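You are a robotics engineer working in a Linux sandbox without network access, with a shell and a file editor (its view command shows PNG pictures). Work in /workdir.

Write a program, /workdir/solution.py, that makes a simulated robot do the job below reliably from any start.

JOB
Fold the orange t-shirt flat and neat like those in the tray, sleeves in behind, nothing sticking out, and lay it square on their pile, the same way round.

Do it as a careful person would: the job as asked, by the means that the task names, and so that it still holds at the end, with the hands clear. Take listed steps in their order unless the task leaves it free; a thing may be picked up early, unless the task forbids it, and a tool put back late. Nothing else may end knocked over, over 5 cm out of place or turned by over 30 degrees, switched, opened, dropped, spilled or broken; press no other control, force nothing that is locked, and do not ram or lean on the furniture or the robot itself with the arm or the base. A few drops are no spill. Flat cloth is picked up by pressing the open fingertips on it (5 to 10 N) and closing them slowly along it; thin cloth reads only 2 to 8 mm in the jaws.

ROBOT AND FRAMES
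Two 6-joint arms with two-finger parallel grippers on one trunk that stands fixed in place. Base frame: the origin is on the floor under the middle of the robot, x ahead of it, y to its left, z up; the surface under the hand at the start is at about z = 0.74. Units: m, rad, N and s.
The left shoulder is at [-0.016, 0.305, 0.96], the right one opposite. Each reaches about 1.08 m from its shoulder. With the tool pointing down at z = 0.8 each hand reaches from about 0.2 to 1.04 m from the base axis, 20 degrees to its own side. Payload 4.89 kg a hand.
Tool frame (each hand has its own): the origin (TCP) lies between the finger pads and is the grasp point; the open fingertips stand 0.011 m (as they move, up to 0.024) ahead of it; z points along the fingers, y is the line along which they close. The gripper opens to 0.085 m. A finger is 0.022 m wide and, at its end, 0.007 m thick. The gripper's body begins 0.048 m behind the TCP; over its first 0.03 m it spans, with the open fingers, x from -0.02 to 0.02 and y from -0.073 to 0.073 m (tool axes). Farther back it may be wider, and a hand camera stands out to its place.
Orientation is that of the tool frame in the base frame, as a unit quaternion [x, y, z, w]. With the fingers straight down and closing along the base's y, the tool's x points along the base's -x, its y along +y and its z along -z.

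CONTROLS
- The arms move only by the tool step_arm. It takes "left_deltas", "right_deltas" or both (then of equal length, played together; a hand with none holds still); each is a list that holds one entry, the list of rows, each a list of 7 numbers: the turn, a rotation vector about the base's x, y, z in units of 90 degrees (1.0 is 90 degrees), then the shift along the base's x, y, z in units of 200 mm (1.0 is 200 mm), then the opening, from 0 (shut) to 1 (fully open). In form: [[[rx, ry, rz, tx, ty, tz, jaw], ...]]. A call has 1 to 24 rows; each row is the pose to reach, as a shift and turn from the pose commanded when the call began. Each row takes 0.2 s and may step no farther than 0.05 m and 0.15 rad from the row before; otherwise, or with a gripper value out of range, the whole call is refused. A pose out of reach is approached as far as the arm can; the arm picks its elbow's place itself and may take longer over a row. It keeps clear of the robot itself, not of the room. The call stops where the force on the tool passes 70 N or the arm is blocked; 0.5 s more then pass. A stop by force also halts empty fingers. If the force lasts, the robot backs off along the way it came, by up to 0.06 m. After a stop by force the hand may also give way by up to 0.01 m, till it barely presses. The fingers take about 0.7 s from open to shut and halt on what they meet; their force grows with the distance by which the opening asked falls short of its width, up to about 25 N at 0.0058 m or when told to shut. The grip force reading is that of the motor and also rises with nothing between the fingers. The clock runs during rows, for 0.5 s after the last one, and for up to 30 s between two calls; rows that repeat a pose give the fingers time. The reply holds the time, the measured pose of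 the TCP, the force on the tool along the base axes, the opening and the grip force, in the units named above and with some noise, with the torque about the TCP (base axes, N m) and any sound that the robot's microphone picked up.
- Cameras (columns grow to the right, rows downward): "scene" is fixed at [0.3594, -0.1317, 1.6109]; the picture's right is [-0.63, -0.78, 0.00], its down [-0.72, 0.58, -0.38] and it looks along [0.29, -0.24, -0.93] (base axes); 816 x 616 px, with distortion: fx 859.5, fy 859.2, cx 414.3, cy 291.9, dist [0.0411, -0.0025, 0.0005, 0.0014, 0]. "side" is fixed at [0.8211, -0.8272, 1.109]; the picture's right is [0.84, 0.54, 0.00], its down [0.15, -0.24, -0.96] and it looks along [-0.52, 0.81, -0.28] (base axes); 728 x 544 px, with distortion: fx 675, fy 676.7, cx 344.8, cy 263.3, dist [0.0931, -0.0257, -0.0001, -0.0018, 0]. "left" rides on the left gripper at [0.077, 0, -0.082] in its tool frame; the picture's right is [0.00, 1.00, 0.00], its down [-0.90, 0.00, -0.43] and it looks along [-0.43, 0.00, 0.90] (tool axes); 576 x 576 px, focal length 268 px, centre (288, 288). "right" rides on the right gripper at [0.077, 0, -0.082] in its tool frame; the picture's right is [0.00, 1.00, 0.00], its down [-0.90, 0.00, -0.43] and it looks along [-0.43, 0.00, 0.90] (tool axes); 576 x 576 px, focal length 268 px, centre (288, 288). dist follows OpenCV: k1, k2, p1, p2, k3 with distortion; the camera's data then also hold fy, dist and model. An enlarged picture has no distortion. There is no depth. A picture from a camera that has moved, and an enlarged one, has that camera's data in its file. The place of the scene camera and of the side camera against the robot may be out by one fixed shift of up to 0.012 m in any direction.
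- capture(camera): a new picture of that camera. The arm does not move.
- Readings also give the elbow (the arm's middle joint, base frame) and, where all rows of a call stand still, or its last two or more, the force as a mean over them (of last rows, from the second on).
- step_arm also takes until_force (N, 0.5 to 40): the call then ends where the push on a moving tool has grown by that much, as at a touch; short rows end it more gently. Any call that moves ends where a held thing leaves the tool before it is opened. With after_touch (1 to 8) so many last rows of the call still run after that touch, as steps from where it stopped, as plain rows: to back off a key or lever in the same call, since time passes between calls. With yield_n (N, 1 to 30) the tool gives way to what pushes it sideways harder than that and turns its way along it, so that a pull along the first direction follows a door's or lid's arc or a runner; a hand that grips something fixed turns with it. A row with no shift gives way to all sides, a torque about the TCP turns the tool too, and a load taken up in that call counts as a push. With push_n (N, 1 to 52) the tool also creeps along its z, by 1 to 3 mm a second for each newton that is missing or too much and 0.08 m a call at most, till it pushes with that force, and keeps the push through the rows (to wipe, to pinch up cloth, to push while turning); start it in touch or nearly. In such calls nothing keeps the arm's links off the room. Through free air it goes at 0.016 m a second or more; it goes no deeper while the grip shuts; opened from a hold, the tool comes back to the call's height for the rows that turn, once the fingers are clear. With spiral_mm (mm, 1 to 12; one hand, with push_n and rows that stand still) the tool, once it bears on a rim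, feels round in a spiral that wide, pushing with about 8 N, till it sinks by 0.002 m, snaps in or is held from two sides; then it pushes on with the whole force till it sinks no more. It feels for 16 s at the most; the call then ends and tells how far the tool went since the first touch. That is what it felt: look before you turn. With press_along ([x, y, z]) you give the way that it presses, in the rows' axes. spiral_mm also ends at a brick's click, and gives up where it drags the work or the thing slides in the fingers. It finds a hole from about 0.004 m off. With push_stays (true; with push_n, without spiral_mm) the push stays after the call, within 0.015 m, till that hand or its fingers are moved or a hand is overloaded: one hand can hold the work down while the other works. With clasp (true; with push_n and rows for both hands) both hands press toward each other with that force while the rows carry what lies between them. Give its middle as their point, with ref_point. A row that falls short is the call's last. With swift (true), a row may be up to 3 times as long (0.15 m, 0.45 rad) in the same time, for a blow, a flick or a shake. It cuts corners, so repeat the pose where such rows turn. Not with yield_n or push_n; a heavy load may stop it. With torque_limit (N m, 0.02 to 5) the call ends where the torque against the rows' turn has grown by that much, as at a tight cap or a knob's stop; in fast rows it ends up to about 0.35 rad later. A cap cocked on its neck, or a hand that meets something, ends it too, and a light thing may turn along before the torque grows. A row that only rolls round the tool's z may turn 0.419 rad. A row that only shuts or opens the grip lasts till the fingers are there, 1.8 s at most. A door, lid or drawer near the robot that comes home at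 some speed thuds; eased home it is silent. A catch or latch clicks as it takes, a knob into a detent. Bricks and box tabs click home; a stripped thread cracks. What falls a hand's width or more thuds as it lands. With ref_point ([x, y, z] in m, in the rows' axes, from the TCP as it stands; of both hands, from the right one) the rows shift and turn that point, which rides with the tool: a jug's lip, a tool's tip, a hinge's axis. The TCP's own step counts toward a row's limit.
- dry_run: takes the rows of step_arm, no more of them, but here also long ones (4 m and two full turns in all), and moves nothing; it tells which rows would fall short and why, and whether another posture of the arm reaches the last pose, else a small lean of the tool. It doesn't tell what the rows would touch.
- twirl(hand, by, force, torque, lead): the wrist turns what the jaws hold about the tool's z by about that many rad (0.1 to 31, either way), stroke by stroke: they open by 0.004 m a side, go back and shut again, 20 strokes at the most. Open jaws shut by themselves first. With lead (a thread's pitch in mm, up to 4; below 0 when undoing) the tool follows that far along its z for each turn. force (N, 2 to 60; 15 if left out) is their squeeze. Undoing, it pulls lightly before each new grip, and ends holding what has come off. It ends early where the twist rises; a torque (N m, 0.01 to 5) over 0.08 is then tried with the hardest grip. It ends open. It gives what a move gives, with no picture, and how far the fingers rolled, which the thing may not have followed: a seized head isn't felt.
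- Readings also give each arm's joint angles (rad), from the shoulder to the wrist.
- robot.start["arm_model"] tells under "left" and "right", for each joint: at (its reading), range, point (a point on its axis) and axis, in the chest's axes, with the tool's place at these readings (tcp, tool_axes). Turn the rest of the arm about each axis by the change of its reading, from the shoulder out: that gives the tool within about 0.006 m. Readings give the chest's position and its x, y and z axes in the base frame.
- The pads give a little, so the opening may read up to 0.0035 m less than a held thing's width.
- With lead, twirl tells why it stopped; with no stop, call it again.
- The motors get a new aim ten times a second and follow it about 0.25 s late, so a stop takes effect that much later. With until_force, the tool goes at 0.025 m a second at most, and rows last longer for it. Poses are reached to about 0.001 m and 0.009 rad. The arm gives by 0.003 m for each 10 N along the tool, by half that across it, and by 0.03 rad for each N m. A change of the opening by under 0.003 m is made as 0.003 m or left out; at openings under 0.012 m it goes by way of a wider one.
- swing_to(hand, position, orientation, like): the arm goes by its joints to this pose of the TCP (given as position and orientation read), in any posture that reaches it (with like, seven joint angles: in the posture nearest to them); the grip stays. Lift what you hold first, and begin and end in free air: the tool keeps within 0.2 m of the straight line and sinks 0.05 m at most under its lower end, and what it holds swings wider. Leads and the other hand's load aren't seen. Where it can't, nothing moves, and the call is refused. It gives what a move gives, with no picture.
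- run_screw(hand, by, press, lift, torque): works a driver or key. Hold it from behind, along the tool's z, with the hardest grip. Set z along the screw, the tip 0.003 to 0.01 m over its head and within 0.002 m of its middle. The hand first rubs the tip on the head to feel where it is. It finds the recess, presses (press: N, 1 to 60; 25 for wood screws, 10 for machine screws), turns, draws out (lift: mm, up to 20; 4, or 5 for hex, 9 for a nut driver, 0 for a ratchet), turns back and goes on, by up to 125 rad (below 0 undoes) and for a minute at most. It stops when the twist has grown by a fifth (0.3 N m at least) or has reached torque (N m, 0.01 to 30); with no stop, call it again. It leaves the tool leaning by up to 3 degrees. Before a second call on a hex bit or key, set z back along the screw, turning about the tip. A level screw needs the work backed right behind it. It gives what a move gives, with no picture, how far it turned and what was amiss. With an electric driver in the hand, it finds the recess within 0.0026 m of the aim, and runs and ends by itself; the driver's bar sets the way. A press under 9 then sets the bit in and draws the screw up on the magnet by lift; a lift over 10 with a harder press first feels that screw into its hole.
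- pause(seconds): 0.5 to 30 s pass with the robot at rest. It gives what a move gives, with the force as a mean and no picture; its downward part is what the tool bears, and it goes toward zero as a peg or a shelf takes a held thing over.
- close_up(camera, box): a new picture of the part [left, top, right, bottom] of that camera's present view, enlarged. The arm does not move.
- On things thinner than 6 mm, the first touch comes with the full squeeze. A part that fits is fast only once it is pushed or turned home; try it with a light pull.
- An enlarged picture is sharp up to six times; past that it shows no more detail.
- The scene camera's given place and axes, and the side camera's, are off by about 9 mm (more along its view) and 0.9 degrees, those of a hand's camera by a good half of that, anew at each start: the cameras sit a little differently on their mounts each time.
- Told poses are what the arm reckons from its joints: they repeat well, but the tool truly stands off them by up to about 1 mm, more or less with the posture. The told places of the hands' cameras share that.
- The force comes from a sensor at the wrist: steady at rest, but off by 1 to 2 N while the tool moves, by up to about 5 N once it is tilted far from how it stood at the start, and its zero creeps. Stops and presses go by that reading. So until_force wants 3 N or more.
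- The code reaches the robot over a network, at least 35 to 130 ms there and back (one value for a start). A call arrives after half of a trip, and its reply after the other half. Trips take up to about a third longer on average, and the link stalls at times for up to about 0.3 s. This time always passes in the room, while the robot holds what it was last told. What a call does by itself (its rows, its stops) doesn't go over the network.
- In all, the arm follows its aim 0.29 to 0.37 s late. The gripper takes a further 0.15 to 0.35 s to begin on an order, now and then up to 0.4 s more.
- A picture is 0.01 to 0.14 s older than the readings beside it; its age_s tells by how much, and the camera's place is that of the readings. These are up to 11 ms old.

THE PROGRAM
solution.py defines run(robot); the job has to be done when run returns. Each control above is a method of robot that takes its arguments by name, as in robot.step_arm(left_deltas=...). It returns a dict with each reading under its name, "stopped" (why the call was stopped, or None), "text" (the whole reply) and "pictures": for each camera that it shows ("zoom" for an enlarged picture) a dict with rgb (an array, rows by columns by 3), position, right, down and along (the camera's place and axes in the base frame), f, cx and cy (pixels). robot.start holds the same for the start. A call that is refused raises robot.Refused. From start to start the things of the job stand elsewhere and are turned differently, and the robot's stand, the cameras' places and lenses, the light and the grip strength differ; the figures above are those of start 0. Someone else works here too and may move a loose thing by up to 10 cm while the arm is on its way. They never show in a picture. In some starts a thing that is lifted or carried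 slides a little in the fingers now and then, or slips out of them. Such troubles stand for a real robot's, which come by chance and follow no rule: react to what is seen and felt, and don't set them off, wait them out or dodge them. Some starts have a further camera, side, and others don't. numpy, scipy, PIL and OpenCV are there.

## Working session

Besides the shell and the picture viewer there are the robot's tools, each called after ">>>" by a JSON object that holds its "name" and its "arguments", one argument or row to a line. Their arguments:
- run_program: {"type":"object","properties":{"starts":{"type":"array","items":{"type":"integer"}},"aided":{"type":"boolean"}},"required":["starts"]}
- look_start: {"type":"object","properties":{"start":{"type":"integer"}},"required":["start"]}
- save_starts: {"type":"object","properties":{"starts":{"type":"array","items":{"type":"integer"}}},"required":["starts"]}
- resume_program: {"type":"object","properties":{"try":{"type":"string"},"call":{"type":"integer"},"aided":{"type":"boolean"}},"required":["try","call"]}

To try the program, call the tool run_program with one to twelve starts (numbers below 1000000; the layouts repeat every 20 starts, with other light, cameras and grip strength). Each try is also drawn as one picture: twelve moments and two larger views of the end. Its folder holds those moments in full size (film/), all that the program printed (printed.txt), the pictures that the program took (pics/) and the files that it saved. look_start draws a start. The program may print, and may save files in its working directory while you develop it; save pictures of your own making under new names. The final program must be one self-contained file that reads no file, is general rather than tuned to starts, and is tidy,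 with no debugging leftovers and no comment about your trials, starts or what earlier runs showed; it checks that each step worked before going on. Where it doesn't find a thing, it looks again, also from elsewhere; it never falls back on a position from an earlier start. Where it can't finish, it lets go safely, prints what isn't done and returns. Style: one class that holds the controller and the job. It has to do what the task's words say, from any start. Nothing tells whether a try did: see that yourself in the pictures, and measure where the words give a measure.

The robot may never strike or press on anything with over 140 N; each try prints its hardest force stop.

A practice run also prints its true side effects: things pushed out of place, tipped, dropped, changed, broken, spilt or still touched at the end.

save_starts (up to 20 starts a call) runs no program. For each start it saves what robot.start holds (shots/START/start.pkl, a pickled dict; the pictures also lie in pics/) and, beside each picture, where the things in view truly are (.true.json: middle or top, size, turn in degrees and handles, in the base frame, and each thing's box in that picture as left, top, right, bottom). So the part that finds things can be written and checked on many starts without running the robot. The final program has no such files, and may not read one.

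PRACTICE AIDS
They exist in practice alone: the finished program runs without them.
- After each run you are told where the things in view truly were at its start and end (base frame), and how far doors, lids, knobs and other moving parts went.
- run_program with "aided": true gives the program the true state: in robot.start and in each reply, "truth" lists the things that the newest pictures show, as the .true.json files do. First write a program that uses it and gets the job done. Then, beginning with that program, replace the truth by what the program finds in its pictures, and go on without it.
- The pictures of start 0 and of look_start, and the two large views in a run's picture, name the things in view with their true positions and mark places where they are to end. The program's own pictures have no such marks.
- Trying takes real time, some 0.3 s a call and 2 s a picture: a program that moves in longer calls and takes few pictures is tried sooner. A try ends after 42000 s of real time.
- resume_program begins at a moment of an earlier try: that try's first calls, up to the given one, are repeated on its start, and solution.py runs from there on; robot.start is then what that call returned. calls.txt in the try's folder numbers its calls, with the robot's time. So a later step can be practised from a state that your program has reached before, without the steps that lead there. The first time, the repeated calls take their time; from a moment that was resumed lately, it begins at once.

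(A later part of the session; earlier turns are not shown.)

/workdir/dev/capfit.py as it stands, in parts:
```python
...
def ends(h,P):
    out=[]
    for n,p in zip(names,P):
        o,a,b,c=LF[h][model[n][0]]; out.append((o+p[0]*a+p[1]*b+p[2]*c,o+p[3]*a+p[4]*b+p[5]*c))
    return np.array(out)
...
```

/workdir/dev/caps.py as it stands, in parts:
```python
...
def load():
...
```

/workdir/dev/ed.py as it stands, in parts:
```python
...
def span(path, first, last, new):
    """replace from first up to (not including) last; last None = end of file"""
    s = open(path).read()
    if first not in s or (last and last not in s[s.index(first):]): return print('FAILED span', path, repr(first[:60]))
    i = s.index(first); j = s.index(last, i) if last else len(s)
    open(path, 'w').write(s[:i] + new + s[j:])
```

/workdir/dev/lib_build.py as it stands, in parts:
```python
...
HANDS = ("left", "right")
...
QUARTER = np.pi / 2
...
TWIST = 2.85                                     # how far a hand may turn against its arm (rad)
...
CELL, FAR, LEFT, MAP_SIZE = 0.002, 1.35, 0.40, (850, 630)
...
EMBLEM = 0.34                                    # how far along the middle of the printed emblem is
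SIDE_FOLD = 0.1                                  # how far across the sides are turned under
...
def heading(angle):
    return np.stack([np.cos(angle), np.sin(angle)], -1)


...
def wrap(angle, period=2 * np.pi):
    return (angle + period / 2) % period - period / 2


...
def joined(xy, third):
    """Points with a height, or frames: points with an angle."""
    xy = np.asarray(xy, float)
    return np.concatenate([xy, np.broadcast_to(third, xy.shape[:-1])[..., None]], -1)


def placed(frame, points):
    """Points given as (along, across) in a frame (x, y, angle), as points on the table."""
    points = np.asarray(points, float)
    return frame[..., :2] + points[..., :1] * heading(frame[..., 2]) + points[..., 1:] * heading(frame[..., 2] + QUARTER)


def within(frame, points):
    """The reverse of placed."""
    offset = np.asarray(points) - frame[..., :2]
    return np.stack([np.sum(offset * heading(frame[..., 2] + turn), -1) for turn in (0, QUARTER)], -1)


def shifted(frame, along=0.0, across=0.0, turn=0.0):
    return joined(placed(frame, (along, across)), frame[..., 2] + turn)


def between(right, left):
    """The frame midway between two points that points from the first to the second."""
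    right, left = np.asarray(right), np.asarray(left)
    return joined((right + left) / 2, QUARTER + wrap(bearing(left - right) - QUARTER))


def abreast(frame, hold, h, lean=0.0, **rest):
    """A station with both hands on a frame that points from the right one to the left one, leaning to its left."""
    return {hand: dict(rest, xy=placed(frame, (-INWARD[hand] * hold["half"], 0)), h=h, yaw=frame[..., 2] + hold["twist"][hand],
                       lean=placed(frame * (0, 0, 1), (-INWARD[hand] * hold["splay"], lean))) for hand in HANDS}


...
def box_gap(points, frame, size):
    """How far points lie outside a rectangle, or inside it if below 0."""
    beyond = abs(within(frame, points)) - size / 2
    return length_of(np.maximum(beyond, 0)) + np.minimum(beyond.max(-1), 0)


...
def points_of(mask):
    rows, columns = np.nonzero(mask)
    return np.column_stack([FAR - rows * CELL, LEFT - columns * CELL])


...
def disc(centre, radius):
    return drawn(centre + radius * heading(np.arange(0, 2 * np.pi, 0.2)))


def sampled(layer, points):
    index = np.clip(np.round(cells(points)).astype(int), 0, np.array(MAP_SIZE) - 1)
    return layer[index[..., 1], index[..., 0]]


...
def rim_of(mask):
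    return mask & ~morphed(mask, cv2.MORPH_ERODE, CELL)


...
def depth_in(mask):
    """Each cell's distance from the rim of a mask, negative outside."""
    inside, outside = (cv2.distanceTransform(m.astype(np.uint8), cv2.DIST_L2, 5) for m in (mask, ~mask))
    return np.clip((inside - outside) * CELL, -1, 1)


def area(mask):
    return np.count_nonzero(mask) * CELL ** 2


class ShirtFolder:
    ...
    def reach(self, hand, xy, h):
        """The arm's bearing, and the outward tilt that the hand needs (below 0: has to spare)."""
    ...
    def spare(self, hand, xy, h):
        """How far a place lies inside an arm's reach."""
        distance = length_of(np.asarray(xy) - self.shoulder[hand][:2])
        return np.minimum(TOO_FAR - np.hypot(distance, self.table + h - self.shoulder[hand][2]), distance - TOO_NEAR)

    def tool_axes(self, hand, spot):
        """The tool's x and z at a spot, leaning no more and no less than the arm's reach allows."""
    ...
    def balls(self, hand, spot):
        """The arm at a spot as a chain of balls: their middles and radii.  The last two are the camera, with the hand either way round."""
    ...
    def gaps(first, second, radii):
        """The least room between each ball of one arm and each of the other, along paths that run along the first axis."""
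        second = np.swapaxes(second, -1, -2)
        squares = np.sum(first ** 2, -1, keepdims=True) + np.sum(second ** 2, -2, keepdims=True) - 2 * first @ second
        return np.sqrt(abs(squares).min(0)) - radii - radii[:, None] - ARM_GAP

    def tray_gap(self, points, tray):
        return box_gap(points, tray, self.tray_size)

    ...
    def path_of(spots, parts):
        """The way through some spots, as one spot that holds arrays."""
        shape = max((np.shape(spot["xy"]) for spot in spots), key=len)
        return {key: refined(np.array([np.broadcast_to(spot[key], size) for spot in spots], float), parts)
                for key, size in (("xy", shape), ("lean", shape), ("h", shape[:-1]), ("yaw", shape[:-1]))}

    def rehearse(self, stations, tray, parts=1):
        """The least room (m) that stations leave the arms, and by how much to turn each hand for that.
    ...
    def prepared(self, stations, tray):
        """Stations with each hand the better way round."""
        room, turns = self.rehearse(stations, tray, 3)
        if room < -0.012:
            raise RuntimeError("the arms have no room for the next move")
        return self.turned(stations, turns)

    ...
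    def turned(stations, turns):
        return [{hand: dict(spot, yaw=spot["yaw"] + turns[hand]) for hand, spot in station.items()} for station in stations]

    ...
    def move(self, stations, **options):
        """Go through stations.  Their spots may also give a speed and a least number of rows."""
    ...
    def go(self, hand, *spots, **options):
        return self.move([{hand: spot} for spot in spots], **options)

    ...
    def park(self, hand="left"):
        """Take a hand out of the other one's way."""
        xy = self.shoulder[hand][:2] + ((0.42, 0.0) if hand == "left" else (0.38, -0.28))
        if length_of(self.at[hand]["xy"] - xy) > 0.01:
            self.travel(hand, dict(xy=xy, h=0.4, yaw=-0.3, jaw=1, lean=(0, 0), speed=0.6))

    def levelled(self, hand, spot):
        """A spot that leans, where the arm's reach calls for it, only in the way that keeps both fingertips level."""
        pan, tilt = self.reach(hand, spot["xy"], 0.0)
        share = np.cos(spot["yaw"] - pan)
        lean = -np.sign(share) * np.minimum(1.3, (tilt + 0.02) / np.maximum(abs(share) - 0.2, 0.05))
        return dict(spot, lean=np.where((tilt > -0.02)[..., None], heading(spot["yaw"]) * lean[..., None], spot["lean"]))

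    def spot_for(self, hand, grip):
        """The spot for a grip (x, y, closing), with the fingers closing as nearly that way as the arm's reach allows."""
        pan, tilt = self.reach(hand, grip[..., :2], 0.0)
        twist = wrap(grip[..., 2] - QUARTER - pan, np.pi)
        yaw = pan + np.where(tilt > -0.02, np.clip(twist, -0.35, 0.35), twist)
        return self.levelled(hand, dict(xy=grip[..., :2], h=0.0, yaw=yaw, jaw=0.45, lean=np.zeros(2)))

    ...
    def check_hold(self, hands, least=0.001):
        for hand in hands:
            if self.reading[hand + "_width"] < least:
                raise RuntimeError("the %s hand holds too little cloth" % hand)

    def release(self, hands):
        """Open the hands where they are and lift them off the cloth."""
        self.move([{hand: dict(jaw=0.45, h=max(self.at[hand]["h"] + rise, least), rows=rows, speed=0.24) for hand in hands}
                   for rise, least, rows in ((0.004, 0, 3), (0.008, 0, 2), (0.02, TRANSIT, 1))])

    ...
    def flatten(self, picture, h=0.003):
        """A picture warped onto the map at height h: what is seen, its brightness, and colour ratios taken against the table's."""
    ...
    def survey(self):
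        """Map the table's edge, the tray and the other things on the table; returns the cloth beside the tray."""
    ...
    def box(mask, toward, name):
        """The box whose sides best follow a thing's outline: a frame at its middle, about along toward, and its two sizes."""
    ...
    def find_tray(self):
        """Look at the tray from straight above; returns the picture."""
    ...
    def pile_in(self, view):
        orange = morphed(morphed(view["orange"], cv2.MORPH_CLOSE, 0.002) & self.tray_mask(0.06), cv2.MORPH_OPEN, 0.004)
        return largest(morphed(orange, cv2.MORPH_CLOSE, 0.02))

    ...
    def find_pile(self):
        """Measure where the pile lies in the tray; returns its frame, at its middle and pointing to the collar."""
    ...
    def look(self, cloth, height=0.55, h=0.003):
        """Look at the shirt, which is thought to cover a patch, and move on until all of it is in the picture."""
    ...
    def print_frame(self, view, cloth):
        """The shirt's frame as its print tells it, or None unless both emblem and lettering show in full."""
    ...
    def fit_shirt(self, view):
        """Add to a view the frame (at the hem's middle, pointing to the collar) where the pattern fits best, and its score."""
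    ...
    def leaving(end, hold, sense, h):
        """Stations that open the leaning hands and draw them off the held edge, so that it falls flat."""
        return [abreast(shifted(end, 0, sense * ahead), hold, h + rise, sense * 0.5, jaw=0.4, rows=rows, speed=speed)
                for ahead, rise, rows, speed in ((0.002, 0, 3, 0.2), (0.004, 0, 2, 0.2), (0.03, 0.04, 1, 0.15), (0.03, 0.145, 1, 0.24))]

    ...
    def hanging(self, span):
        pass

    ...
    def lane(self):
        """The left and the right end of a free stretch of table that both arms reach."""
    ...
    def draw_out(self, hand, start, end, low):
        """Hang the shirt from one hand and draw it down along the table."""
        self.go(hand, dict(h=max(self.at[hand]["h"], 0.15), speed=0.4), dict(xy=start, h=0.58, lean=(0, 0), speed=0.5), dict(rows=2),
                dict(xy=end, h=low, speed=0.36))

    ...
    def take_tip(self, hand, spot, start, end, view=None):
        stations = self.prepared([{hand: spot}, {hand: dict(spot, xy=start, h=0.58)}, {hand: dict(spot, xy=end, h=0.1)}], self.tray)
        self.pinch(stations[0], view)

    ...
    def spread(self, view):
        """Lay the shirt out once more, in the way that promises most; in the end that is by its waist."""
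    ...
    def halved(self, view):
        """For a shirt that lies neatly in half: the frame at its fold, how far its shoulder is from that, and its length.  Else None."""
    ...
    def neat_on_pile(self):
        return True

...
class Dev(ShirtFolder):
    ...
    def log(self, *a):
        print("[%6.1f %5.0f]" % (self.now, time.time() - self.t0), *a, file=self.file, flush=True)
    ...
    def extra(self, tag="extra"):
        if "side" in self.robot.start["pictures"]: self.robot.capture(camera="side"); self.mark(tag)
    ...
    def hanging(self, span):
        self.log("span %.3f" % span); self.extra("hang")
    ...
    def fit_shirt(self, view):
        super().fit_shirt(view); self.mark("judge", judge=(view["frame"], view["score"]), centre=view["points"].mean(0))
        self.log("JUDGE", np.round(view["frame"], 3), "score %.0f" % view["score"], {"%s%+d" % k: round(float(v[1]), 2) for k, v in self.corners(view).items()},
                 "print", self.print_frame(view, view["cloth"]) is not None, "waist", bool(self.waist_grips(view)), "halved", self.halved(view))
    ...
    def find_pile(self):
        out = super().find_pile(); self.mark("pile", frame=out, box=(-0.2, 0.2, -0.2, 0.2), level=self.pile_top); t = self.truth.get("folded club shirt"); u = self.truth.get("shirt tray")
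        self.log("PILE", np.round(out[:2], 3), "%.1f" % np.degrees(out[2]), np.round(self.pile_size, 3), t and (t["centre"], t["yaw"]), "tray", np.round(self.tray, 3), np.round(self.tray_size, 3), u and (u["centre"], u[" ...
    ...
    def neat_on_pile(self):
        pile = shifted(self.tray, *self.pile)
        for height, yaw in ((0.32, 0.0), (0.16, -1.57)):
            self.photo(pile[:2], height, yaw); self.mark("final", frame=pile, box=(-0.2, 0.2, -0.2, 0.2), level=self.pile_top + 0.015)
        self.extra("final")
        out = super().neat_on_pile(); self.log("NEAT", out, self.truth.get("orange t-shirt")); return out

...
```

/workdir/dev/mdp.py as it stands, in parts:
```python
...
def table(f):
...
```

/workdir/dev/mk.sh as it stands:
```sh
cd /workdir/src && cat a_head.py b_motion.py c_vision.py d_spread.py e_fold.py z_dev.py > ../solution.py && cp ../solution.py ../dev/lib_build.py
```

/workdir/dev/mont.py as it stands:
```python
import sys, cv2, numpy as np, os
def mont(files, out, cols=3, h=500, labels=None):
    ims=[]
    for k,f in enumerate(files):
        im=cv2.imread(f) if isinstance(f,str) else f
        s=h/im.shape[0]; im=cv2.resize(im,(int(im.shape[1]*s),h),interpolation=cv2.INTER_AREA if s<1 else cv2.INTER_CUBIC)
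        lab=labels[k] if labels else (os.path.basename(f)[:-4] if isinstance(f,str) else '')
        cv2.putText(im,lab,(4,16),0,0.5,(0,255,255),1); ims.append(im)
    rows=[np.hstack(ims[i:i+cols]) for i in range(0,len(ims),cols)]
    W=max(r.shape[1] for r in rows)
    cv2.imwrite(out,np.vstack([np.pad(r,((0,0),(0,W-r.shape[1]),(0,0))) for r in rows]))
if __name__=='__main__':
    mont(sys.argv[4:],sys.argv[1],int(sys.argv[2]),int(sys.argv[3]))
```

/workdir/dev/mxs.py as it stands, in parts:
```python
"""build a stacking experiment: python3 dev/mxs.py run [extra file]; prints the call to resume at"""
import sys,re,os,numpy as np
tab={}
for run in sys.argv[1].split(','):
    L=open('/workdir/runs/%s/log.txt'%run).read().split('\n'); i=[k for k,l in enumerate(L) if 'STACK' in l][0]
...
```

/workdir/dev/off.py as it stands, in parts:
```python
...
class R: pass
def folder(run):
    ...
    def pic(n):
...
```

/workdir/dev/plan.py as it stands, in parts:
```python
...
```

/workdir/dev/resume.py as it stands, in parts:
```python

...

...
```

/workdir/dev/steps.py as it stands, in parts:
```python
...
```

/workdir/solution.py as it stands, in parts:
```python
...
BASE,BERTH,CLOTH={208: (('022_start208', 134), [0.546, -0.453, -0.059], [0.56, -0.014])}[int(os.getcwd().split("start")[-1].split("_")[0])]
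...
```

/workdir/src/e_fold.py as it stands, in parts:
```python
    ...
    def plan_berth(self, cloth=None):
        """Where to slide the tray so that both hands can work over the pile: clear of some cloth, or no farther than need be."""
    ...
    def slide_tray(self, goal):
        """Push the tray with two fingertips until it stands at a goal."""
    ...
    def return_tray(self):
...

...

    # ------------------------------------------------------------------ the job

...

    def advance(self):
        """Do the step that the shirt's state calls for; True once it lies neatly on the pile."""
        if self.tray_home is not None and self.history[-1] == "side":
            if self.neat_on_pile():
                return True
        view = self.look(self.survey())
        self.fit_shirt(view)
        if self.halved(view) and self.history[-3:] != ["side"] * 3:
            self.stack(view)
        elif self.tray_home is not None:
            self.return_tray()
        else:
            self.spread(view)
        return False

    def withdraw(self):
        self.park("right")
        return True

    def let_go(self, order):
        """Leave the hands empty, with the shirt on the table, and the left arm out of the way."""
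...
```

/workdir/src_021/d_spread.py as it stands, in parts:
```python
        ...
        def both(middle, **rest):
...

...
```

View /workdir/view/a.png

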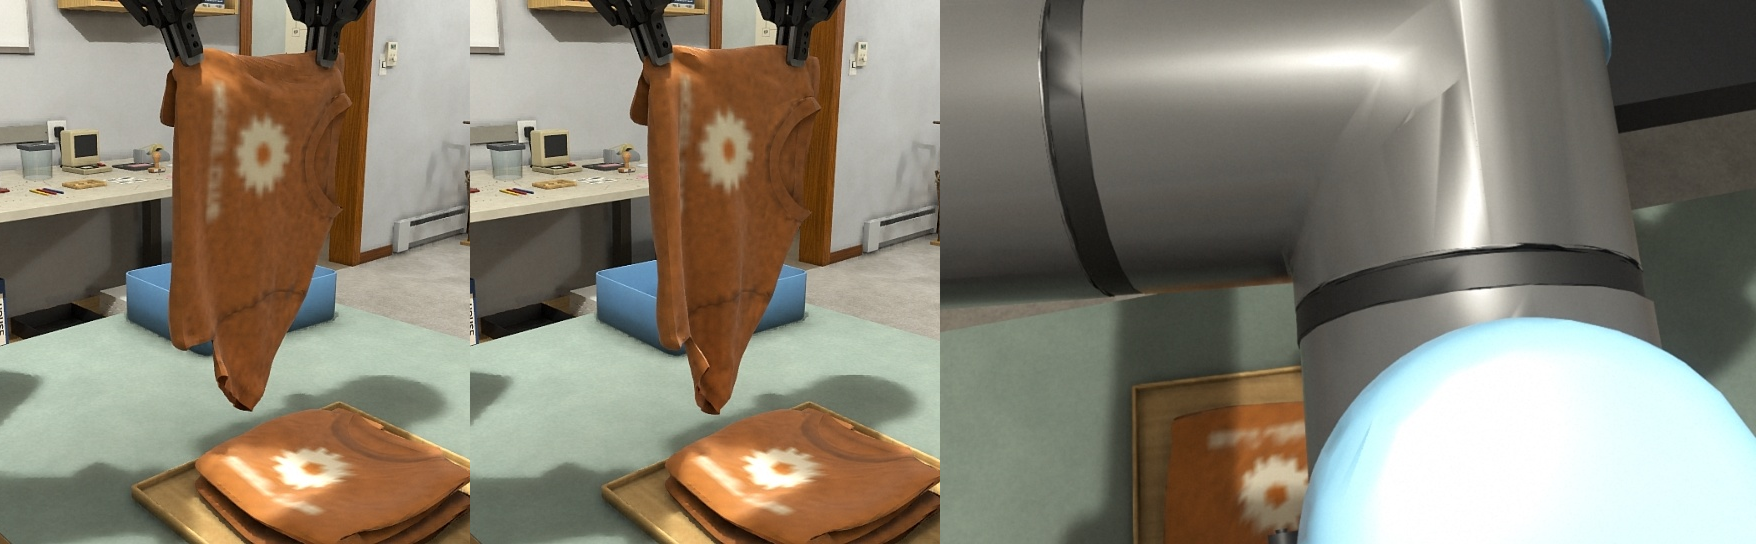

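```bash
cd /workdir; cat > dev/xsteps.py <<'E'

def side_stations(self, half, shoulder, length, tray):
    def line(frame, across, along=0.0):
        return between(placed(frame, (shoulder + along, across)), placed(frame, (0.02 + along, across)))
    hold, top = dict(half=shoulder / 2 - 0.01 + V["pull"] / 2, splay=V["splay"], twist=dict.fromkeys(HANDS, 0.0)), self.pile_top
    goal = shifted(shifted(shifted(tray, *self.pile), *V["goal"]), -length / 2)
    over, end = line(goal, *V["over"]), line(goal, V["path"][-1][0])
    stations = [abreast(over, hold, top + 0.39, speed=0.3), abreast(over, hold, top + 0.385, speed=0.2, rows=3)]
    stations += [abreast(line(goal, across, along), hold, top + h, -lean, speed=speed) for across, along, h, lean, speed in V["path"]] + self.leaving(end, hold, -1, top + V["path"][-1][2])
    pinch = abreast(line(half, V["fold"]), dict(hold, half=shoulder / 2 - 0.01, splay=1.0), 0.003, jaw=0.5)
    for hand in HANDS: pinch[hand]["lean"] = pinch[hand]["lean"] * V["lean"][hand]
    return [{hand: self.levelled(hand, spot) for hand, spot in pinch.items()}, abreast(line(half, V["fold"] - 0.01), hold, 0.08, speed=0.2),
            abreast(line(half, 0), hold, top + 0.39, speed=0.3), abreast((line(half, 0) + over) / 2, hold, top + 0.39, speed=0.3)] + stations

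def experiment(d):
    d.pile_top = 0.046; d.room = np.ones_like(d.edge); d.tray_home = d.tray; d.tray = np.array(BERTH); d.history.append("x")
    d.find_pile(); view = d.look(disc(np.array(CLOTH), 0.1), 0.42, 0.006)
    half, shoulder, length = d.halved(view)
    stations = d.prepared(side_stations(d, half, shoulder, length, d.tray), None)
    d.pinch(stations[0], None, 0.003); d.move(stations[1:6]); d.extra("step")
    if V["steps"]:
        for s in stations[6:-4]:
            d.move([s]); d.extra("step")
        d.move(stations[-4:])
    else: d.move(stations[6:])
    d.park(); d.neat_on_pile()
V = dict(steps=True, pull=0.012, splay=0.12, goal=(0.006, 0.002, 0.035), over=(0.1, 0), fold=0.1, lean=dict(left=0.45, right=0.25),
         path=[(-0.02, 0, 0.3, 0, 0.2), (-0.135, 0, 0.22, 0, 0.2), (-0.097, 0, 0.188, 0, 0.15), (-0.011, 0, 0.111, 0.2, 0.15), (0.058, 0, 0.05, 0.4, 0.15), (0.085, 0, 0.022, 0.5, 0.12)])
E
python3 dev/mxs.py 022_start208 dev/xsteps.py
cat > dev/both.sh <<'E'
cd /workdir; rm -f view/a.png; python3 dev/steps.py $1 >/dev/null; mv view/a.png view/b.png; python3 dev/finals.py view/a.png "$@"; python3 -c "
import cv2,numpy as np
a=cv2.imread('view/a.png'); b=cv2.imread('view/b.png'); a=cv2.copyMakeBorder(a,0,0,0,b.shape[1]-a.shape[1],0); cv2.imwrite('view/a.png',np.vstack([b,a]))"; grep NEAT runs/$1/log.txt | cut -c50-260
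E
```

```text
022_start208 call 154
```

>>> {"name": "resume_program", "arguments": {
  "try": "022_start208",
  "call": 154,
  "aided": true
}}

```text
start 208: the program ran to its end; ended at 290 s after 6 calls; force stops 0; side effects: club tray was pushed out of place; picture: runs/034_start208/film.png
truly, at the start (base frame, m): orange t-shirt middle [0.529, -0.31, 0.775], its own corners (two of the hem, then the upper outer ends) [[0.448, -0.305, 0.742], [0.524, -0.287, 0.741], [0.546, -0.408, 0.741], [0.468, -0.237, 0.743]], the middle of its top edge [0.62, -0.363, 0.741], 17% lying open; folded club shirt middle [0.507, -0.724, 0.776], turned -93.0 degrees; folded club shirt middle [0.505, -0.736, 0.755], turned -96.0 degrees; shirt tray middle [0.506, -0.731, 0.747], turned -95.0 degrees
truly, at the end (base frame, m): orange t-shirt middle [0.45, -0.047, 0.747], its own corners (two of the hem, then the upper outer ends) [[0.499, 0.151, 0.742], [0.602, -0.169, 0.742], [0.545, -0.203, 0.765], [0.373, 0.14, 0.749]], the middle of its top edge [0.56, -0.014, 0.747], 50% lying open
CRASH RuntimeError('the arms have no room for the next move')
```

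```bash
cd /workdir; sh dev/both.sh 034_start208 032_start208 031_start208 030_start208
```

```text
Traceback (most recent call last):
  File "/workdir/dev/steps.py", line 10, in <module>
    cv2.imwrite('/workdir/view/a.png',np.vstack([np.hstack(ims[i:i+5]) for i in range(0,len(ims),5)])); print(len(ims))
                                      ~~~~~~~~~^^^^^^^^^^^^^^^^^^^^^^^^^^^^^^^^^^^^^^^^^^^^^^^^^^^^^^
    return _nx.concatenate(arrs, 0, dtype=dtype, casting=casting)
           ~~~~~~~~~~~~~~~^^^^^^^^^^^^^^^^^^^^^^^^^^^^^^^^^^^^^^^
ValueError: need at least one array to concatenate
mv: cannot stat 'view/a.png': No such file or directory
```

```bash
cd /workdir; sed -n 1,60p dev/off.py; cat dev/why.py | head -40
```

```text
"""offline access to a run's pictures through the solution's vision code"""
import sys, pickle, cv2, numpy as np, importlib.util
sys.path.insert(0,'/workdir/dev')
from mont import mont
def load_solution(path='/workdir/solution.py'):
    spec = importlib.util.spec_from_file_location('sol', path); m = importlib.util.module_from_spec(spec); spec.loader.exec_module(m); return m
import os
S = load_solution(os.environ.get('SOL', '/workdir/dev/lib_build.py'))
class R: pass
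def folder(run):
    d = '/workdir/runs/' + run
    pk = pickle.load(open(d + '/meta.pkl', 'rb'))
    k = int(run.split('start')[-1].split('_')[0]) % 20
    r = R(); r.start = pickle.load(open('/workdir/shots/%d/start.pkl' % k, 'rb'))
    f = S.ShirtFolder(r); f.meta = {m['n']: m for m in pk['meta']}; f.dir = d; f.tint = pk['tint']
    last = pk['meta'][-1]; f.mount, f.table = last['mount'], last['table']
    def pic(n):
        m = dict(f.meta[n]); m['rgb'] = cv2.imread('%s/p%03d.jpg' % (d, n))[..., ::-1].copy(); m['hand'] = m['cam']; return m
    f.pic = pic
    return f
def feed(f, numbers):
    it = iter(numbers); f.photo = lambda *a, **k: f.pic(next(it))
def rgb_map(f, pic, h=0.003, cell=None):
    eye, axes = f.camera(pic, f.mount * (pic['hand'] == 'right'))
    lens = [[pic['f'], 0, pic['cx'] - 0.5], [0, pic['f'], pic['cy'] - 0.5], [0, 0, 1]]
    warp = lens @ axes.T @ [[0, -S.CELL, S.FAR - eye[0]], [-S.CELL, 0, S.LEFT - eye[1]], [0, 0, f.table + h - eye[2]]]
    return cv2.warpPerspective(pic['rgb'][..., ::-1].copy(), warp, S.MAP_SIZE, flags=cv2.INTER_CUBIC | cv2.WARP_INVERSE_MAP)
def outline(im, mask, colour):
    cs, _ = cv2.findContours(mask.astype(np.uint8), cv2.RETR_LIST, cv2.CHAIN_APPROX_NONE); cv2.drawContours(im, cs, -1, colour, 1)
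def in_frame(f, pic, frame, res=0.001, box=(-0.06, 0.54, -0.33, 0.33), h=0.003):
    """picture warped into a shirt frame: collar up"""
    eye, axes = f.camera(pic, f.mount * (pic['hand'] == 'right'))
    U, V = np.meshgrid(np.arange(box[1], box[0], -res), np.arange(box[3], box[2], -res), indexing='ij')
    P = np.dstack([S.placed(frame, np.dstack([U, V])), np.full_like(U, f.table + h)])
    d = (P - eye) @ axes
    uv = (d[..., :2] / d[..., 2:] * pic['f'] + [pic['cx'] - 0.5, pic['cy'] - 0.5]).astype(np.float32)
    im = cv2.remap(pic['rgb'][..., ::-1].copy(), uv[..., 0], uv[..., 1], cv2.INTER_CUBIC)
    to = lambda p: np.round(np.stack([(box[3] - np.asarray(p)[..., 1]) / res, (box[1] - np.asarray(p)[..., 0]) / res], -1)).astype(np.int32)
    return im, to
def maps(k):
    m=pickle.load(open('/workdir/dev/maps.pkl','rb'))[k]
    return {n:np.unpackbits(v)[:S.MAP_SIZE[0]*S.MAP_SIZE[1]].reshape(S.MAP_SIZE[::-1])>0 for n,v in m.items()}

def furnish(f, k):
    m = maps(k); f.edge = S.depth_in(m['top']); f.tray, f.tray_size = f.box(m["tray"], 0.0, "tray"); f.tray_size = f.tray_size - 0.016
    f.room = -S.depth_in(S.hulls([p for p in S.patches(m['things']) if cv2.contourArea(p) * S.CELL ** 2 > 0.01])) - 0.01
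from plan import *
def breakdown(self, stations, tray):
    room, turns = self.rehearse(stations, tray); st = self.turned(stations, turns); out = {}; B = {}
    for hand in st[0]:
        path = {key: np.array([np.asarray(s[hand][key], float) for s in st]) for key in ('xy', 'lean', 'h', 'yaw')}
        twist = path['yaw'] - self.reach(hand, path['xy'], 0.0)[0]
        m, radii = self.balls(hand, path); B[hand] = m; xy, height = m[..., :2], m[..., 2] - self.table
        things = (np.hypot(np.maximum(sampled(self.room, xy), 0), np.maximum(height - 0.09, 0)).T - radii).T.min(0)
        tr = (np.hypot(np.maximum(self.tray_gap(xy, self.tray), 0), np.maximum(height - 0.03, 0)).T - radii).T.min(0)
        tilt = np.arccos(-self.tool_axes(hand, path)[1][..., 2])
        for n, v in dict(tub=things, tray=tr, cam=height[-1] - radii[-1], spare=self.spare(hand, path['xy'], path['h']), twist=0.1 * (TWIST + 0.1 - abs(twist)), tilt=0.1 * (0.62 + 10 * np.maximum(path['h'], 0) - tilt)).items():
            out[hand[0] + n] = v
    if len(B) == 2:
        g = length_of(B['left'][:, None] - B['right']).T - radii - radii[:, None]; out['arms'] = g.min((-2, -1)) + .01
        i = out['arms'].argmin(); pair = np.unravel_index(g[i].argmin(), g[i].shape)[::-1]
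    return 'room %.3f ' % room + ' '.join('%s@%d %.3f' % (n, v.argmin(), v.min()) + (' L%d-R%d' % pair if n == 'arms' else '') for n, v in out.items() if v.min() < 0.025)
if __name__ == '__main__':
    for k in (3, 5):
        f = blank(k)
        for sense, ends in ((1, [(.38, -.3, 90), (.4, -.34, 90), (.38, -.38, 90), (.42, -.3, 90), (.4, -.34, 100), (.4, -.34, 80)]), (-1, [(.8, -.3, 100), (.75, -.25, 120), (.7, -.25, 130), (.5, -.55, 20), (.55, -.5, 40)])):
            for e in ends:
                fr = np.array([0.5, -0.25, np.radians(90)]); span = .3
                spots = {h: f.grip(h, placed(fr, (-INWARD[h] * span / 2, 0)), fr[2]) for h in HANDS}
                hold = f.hold(spots, span, .457); end = np.array([e[0], e[1], np.radians(e[2])])
                print(k, sense, e, breakdown(f, sum(f.lay_stations(hold, end, sense, .15), []), f.tray))
```

```bash
cd /workdir; cat > dev/why.py <<'E'
from off import *
globals().update({k: v for k, v in vars(S).items() if not k.startswith('__')})
def breakdown(self, stations, tray, parts=3):
    room, turns = self.rehearse(stations, tray, parts); st = self.turned(stations, turns); out = {}; B = {}
    for hand in st[0]:
        path = self.path_of([s[hand] for s in st], parts)
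        twist = path['yaw'] - self.reach(hand, path['xy'], 0.0)[0]
        m, radii = self.balls(hand, path); m, radii = m[:, :-1], radii[:-1]; B[hand] = m; xy, height = m[..., :2], m[..., 2] - self.table
        tilt = np.arccos(-self.tool_axes(hand, path)[1][..., 2])
        d = dict(things=(np.hypot(np.maximum(sampled(self.room, xy), 0), np.maximum(height - 0.09, 0)) - radii).min(1), cam=height[:, -1] - radii[-1], spare=self.spare(hand, path['xy'], path['h']),
                 twist=0.1 * (TWIST + 0.1 - abs(twist)), tilt=0.1 * (0.62 + 10 * np.maximum(path['h'], 0) - tilt))
        if tray is not None: d['tray'] = (np.hypot(np.maximum(self.tray_gap(xy, tray), 0), np.maximum(height - 0.03, 0)) - radii).min(1)
        out.update({hand[0] + n: v for n, v in d.items()})
    if len(B) == 2:
        g = self.gaps(B['left'][None], B['right'][None], radii); out['arms'] = g.min((-2, -1))
        i = out['arms'].argmin(); pair = tuple(map(int, np.unravel_index(g[i].argmin(), g[i].shape)))
    return 'room %.3f ' % room + ' '.join('%s@%.1f %.3f' % (n, v.argmin() / parts, v.min()) + (' L%d-R%d' % pair if n == 'arms' else '') for n, v in out.items() if v.min() < 0.025)
def restored(run, state):
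    f = folder(run); saved = pickle.load(open('/workdir/runs/%s/state%d.pkl' % (run, state), 'rb')); top = saved.pop('top'); vars(f).update(saved)
    f.edge = depth_in(np.unpackbits(top)[:MAP_SIZE[0] * MAP_SIZE[1]].reshape(MAP_SIZE[::-1]) > 0); f.room = np.ones_like(f.edge); return f
E
cd dev; python3 -c "
from why import *
src=open('xsteps.py').read(); exec(src)
f=restored('022_start208',134); f.pile_top=.046; tray=np.array([0.546, -0.453, -0.059])
half=np.array([ 0.34389012, -0.08026339,  0.36081617])
for l,r in ((.12,.12),(.45,.25),(.45,.12),(.3,.25)):
    V['lean']=dict(left=l,right=r); print(l,r,breakdown(f,side_stations(f,half,.19,.244,tray),None))
"
```

```text
0.12 0.12 room -0.016 lspare@7.0 0.007 arms@5.7 -0.012 L15-R6
0.45 0.25 room -0.016 lspare@7.0 0.007 ltilt@0.0 0.020 arms@5.7 -0.012 L15-R6
0.45 0.12 room -0.016 lspare@7.0 0.007 ltilt@0.0 0.020 arms@5.7 -0.012 L15-R6
0.3 0.25 room -0.016 lspare@7.0 0.007 arms@5.7 -0.012 L15-R6
```

```bash
cd /workdir; sed -i 's/    stations = d.prepared(side_stations(d, half, shoulder, length, d.tray), None)/    stations = side_stations(d, half, shoulder, length, d.tray); stations = d.turned(stations, d.rehearse(stations, None)[1])/' dev/xsteps.py; python3 dev/mxs.py 022_start208 dev/xsteps.py
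```

```text
022_start208 call 154
```

>>> {"name": "resume_program", "arguments": {
  "try": "022_start208",
  "call": 154,
  "aided": true
}}

```text
start 208: the program ran to its end; ended at 329 s after 32 calls; force stops 0; side effects: club tray was pushed out of place; picture: runs/035_start208/film.png
truly, at the start (base frame, m): orange t-shirt middle [0.529, -0.31, 0.775], its own corners (two of the hem, then the upper outer ends) [[0.448, -0.305, 0.742], [0.524, -0.287, 0.741], [0.546, -0.408, 0.741], [0.468, -0.237, 0.743]], the middle of its top edge [0.62, -0.363, 0.741], 17% lying open; folded club shirt middle [0.507, -0.724, 0.776], turned -93.0 degrees; folded club shirt middle [0.505, -0.736, 0.755], turned -96.0 degrees; shirt tray middle [0.506, -0.731, 0.747], turned -95.0 degrees
truly, at the end (base frame, m): orange t-shirt middle [0.532, -0.451, 0.799], its own corners (two of the hem, then the upper outer ends) [[0.67, -0.398, 0.796], [0.619, -0.451, 0.791], [0.528, -0.42, 0.795], [0.554, -0.47, 0.795]], the middle of its top edge [0.648, -0.466, 0.794], 29% lying open; folded club shirt middle [0.547, -0.447, 0.776], turned -93.0 degrees; folded club shirt middle [0.544, -0.458, 0.755], turned -95.0 degrees; shirt tray middle [0.545, -0.454, 0.747], turned -94.0 degrees
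```

```bash
cd /workdir; sh dev/both.sh 035_start208 032_start208 031_start208 030_start208
```

```text
', 'centre': [0.532, -0.451, 0.799], 'corners': [[0.673, -0.355, 0.791], [0.428, -0.35, 0.803], [0.412, -0.545, 0.808], [0.656, -0.544, 0.795]], 'top_z': 0.822, 'own_corners': [[0.67, -0.398, 0.796], [0.619, -0.
```

View /workdir/view/a.png

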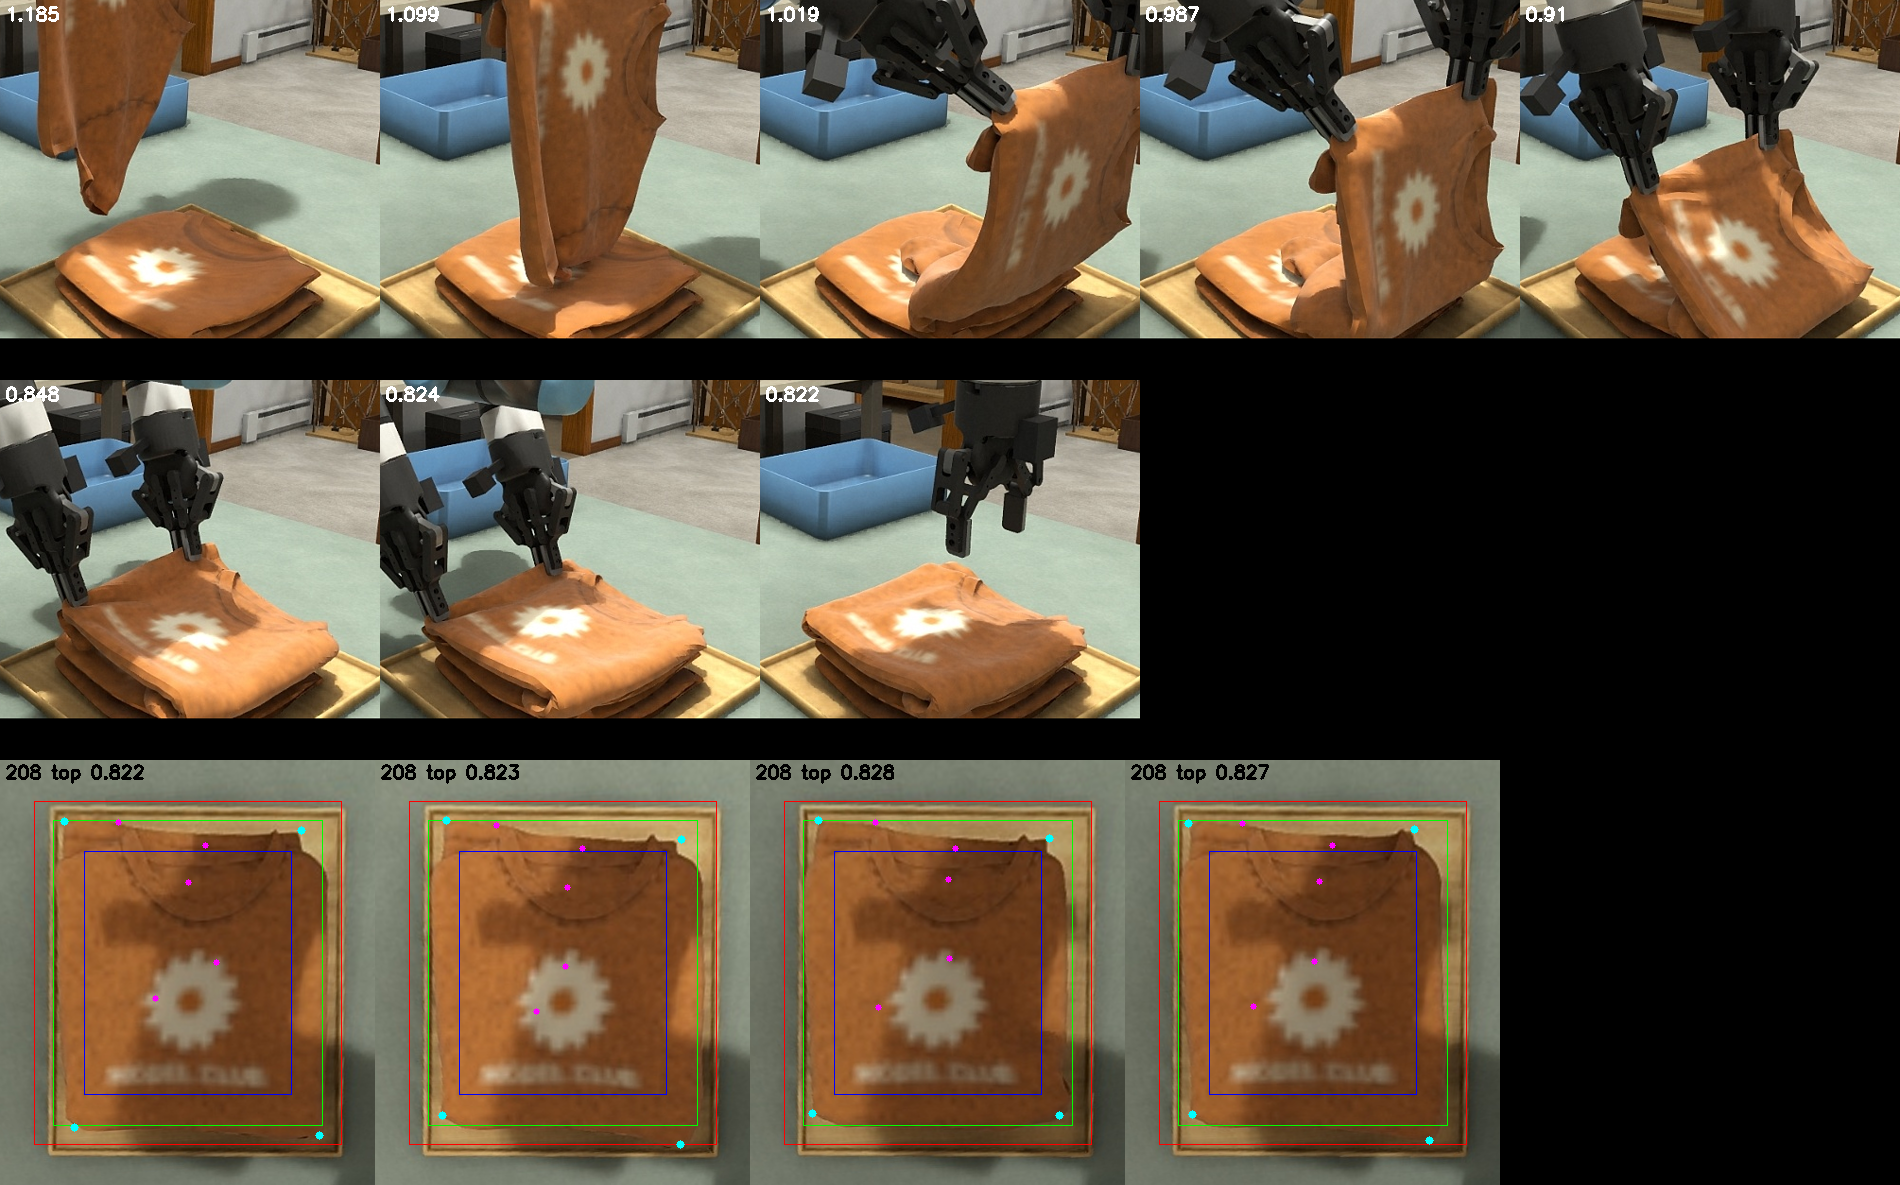

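```bash
cd /workdir
PYTHONPATH=dev:$PYTHONPATH python3 - <<'E'
from ed import *
span(E,'    def side_stations(self','    # ------------------------------------------------------------------ the job','''    def side_stations(self, half, shoulder, length, tray):
        """The stations that take a halved shirt by the line of its left side's fold and lay it on the pile.

        The hands pinch it leaning apart and then stand up, which spreads it as it hangs.  The left flap turns
        under as it is lifted.  The right one lands first, and the rest is brought back over it.  Without half,
        the frame at the shirt's fold, only the stations over the pile are given.
        """
        def line(frame, across):
            return between(placed(frame, (shoulder, across)), placed(frame, (0.02, across)))

        hold, top = dict(half=shoulder / 2 - 0.004, splay=0.12, twist=dict.fromkeys(HANDS, 0.0)), self.pile_top
        goal = shifted(shifted(shifted(tray, *self.pile), 0.008, 0.002, 0.03), -length / 2)
        over, end = line(goal, 0.1), line(goal, 0.085)
        stations = [abreast(over, hold, top + 0.39, speed=0.3), abreast(over, hold, top + 0.385, speed=0.2, rows=3)]
        stations += [abreast(line(goal, across), hold, top + h, -lean, speed=speed) for across, h, lean, speed in (
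            (-0.02, 0.3, 0, 0.2), (-0.135, 0.22, 0, 0.2), (-0.097, 0.188, 0, 0.15), (-0.011, 0.111, 0.2, 0.15),
            (0.058, 0.05, 0.4, 0.15), (0.085, 0.022, 0.5, 0.12))] + self.leaving(end, hold, -1, top + 0.022)
        if half is None:
            return stations
        pinch = {hand: self.levelled(hand, abreast(line(half, SIDE_FOLD), dict(hold, half=shoulder / 2 - 0.01, splay=splay), 0.003, jaw=0.5)[hand])
                 for hand, splay in zip(HANDS, (0.45, 0.25))}
        return [pinch, abreast(line(half, SIDE_FOLD - 0.01), hold, 0.08, speed=0.2), abreast(line(half, 0), hold, top + 0.39, speed=0.3),
                abreast((line(half, 0) + over) / 2, hold, top + 0.39, speed=0.3)] + stations

    def stack(self, view):
        """Slide the tray in, and fold the halved shirt's sides under while laying it on the pile."""
        tries = self.history[-3:].count("side")
        self.history.append("side")
        self.find_pile()
        berth = self.plan_berth(view["points"])
        if self.tray_home is None:
            self.tray_home = self.tray
        self.slide_tray(berth)
        self.find_pile()
        view = self.look(view["cloth"], 0.42, 0.006)
        shape = self.halved(view)
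        if shape is None:
            raise RuntimeError("the halved shirt has been disturbed")
        half, shoulder, length = shape
        stations = self.prepared(self.side_stations(half, shoulder - 0.015 * tries, length, self.tray), None)
        self.pinch(stations[0], view, 0.003)
        self.move(stations[1:5])
        self.check_hold(HANDS)
        self.hanging(0.0)
        self.move(stations[5:])
        self.history.append("stacked")

    def faults(self):
        """How far the shirt on the pile is off, each as a share of what is allowed: turn, place along and across, overhang, loose ends."""
        view = self.flatten(self.find_tray(), self.pile_top + 0.018)
        pile, cloth = shifted(self.tray, *self.pile), self.pile_in(view)
        shirt = self.print_frame(view, cloth)
        if shirt is None:
            return np.array([np.inf])
        outline = points_of(rim_of(cloth))
        place = within(pile, placed(shirt, (EMBLEM + 0.018, 0)))
        overhang, loose = (box_gap(outline, *box).max() for box in ((pile, self.pile_size), self.box(cloth, pile[2], "shirt")))
        return abs(np.array([wrap(shirt[2] - pile[2]) / 0.14, *(place / 0.025), overhang / 0.035, loose / 0.015]))

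    def take_off(self):
        """Lift the shirt off the pile and draw it down on the table."""
        tries = self.history.count("off")
        self.history.append("off")
        xy = placed(shifted(self.tray, *self.pile), 0.07 * heading(0.7 + 2.4 * tries))
        left_end, right_end = self.lane()
        self.take_tip("right", dict(self.spot_for("right", joined(xy, QUARTER)), h=self.pile_top + 0.005), left_end, right_end)
        self.go("right", dict(h=0.55, speed=0.3))
        self.draw_out("right", left_end, right_end, 0.05)
        self.release(["right"])

''')
span(E,'    def advance(self):','    def withdraw(self):','''    def advance(self):
        """Do the step that the shirt's state calls for; True once it lies neatly on the pile."""
        cloth = self.survey()
        if area(cloth) < 0.02 and "side" in self.history:
            self.return_tray()
            if self.history[-1] == "stacked" and self.faults().max() < 1:
                return True
            self.take_off()
            return False
        view = self.look(cloth)
        self.fit_shirt(view)
        if self.halved(view) and self.history[-3:] != ["side"] * 3:
            self.stack(view)
        elif self.tray_home is not None:
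            self.return_tray()
        else:
            self.spread(view)
        return False

''')
E
cat dev/ed.py; grep -n "def withdraw\|the job$" src/e_fold.py
```

```text
"""edit helpers: each edit is applied on its own and failures are listed, not fatal"""
A, B, C, D, E, Z = ('/workdir/src/%s.py' % n for n in ('a_head', 'b_motion', 'c_vision', 'd_spread', 'e_fold', 'z_dev'))
def sub(path, old, new):
    s = open(path).read()
    if s.count(old) != 1: return print('FAILED', s.count(old), path, repr(old[:90]))
    open(path, 'w').write(s.replace(old, new))
def span(path, first, last, new):
    """replace from first up to (not including) last; last None = end of file"""
    s = open(path).read()
    if first not in s or (last and last not in s[s.index(first):]): return print('FAILED span', path, repr(first[:60]))
    i = s.index(first); j = s.index(last, i) if last else len(s)
    open(path, 'w').write(s[:i] + new + s[j:])
237:    # ------------------------------------------------------------------ the job
272:    def withdraw(self):
```

```bash
cd /workdir; sh dev/mk.sh; cat > dev/faults.py <<'E'
"""neatness measures of saved final pictures: python3 dev/faults.py runs.."""
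from off import *
globals().update({k: v for k, v in vars(S).items() if not k.startswith('__')})
for run in sys.argv[1:]:
    f=folder(run); f.pile_top=.046; f.tray_size=np.array([.32,.27]); f.at['right']['jaw']=1
    piles=[m for m in f.meta.values() if m.get('tag')=='pile']; fin=[m for m in f.meta.values() if m.get('tag')=='final' and m['cam']=='right'][::2]
    f.tray=piles[-1]['tray']; f.find_tray=lambda: f.pic(piles[-1]['n']); f.find_pile(); bare=f.faults()
    for m in fin:
        f.find_tray=lambda: f.pic(m['n']); t=m['truth']; p=t['folded club shirt']; fr=np.array([*p['centre'][:2],np.radians(p['yaw']+90)])
        print(run,np.round(f.faults(),2),'bare',np.round(bare,2),'corners',np.round(within(fr,np.array(t['orange t-shirt']['corners'])[:,:2])*1000).astype(int).tolist(),t['orange t-shirt']['top_z'])
E
python3 dev/faults.py 030_start208 031_start208 032_start208 035_start208 022_start{200,201,202,205,208,213,218}
```

```text
030_start208 [0.   0.05 0.03 0.5  0.52] bare [0.07 0.09 0.34 0.02 0.38] corners [[120, 99], [-113, 96], [-134, -93], [114, -81]] 0.827
031_start208 [0.02 0.01 0.12 0.28 0.71] bare [0.08 0.1  0.33 0.02 0.37] corners [[122, 96], [-113, 98], [-117, -91], [109, -90]] 0.845
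031_start208 [0.01 0.07 0.11 0.28 0.6 ] bare [0.08 0.1  0.33 0.02 0.37] corners [[122, 96], [-112, 100], [-114, -97], [108, -89]] 0.828
032_start208 [0.14 0.12 0.01 0.65 0.61] bare [0.07 0.1  0.34 0.03 0.41] corners [[122, 94], [-114, 96], [-137, -94], [107, -95]] 0.823
035_start208 [0.06 0.12 0.04 0.47 0.45] bare [0.07 0.1  0.34 0.03 0.41] corners [[121, 98], [-124, 91], [-130, -105], [114, -91]] 0.822
022_start200 [0.11 0.16 0.05 0.85 0.69] bare [0.11 0.11 0.31 0.07 0.5 ] corners [[105, 96], [-125, 100], [-135, -70], [114, -79]] 0.841
022_start201 [0.23 0.14 0.04 0.53 0.47] bare [0.1  0.11 0.3  0.05 0.46] corners [[105, 97], [-127, 95], [-123, -71], [104, -96]] 0.846
022_start205 [0.05 0.06 0.67 0.57 1.07] bare [0.08 0.16 0.32 0.06 0.43] corners [[100, 97], [-124, 107], [-123, -78], [104, -103]] 0.83
022_start208 [0.11 0.29 0.11 0.81 0.73] bare [0.06 0.08 0.34 0.03 0.38] corners [[120, 85], [-122, 94], [-142, -74], [102, -85]] 0.822
022_start213 [0.13 0.24 0.02 0.52 0.83] bare [0.07 0.1  0.27 0.03 0.42] corners [[104, 93], [-124, 95], [-134, -60], [114, -76]] 0.827
022_start218 [0.2  0.01 0.31 0.79 0.59] bare [0.09 0.13 0.28 0.01 0.36] corners [[95, 104], [-129, 99], [-138, -77], [97, -92]] 0.838
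```

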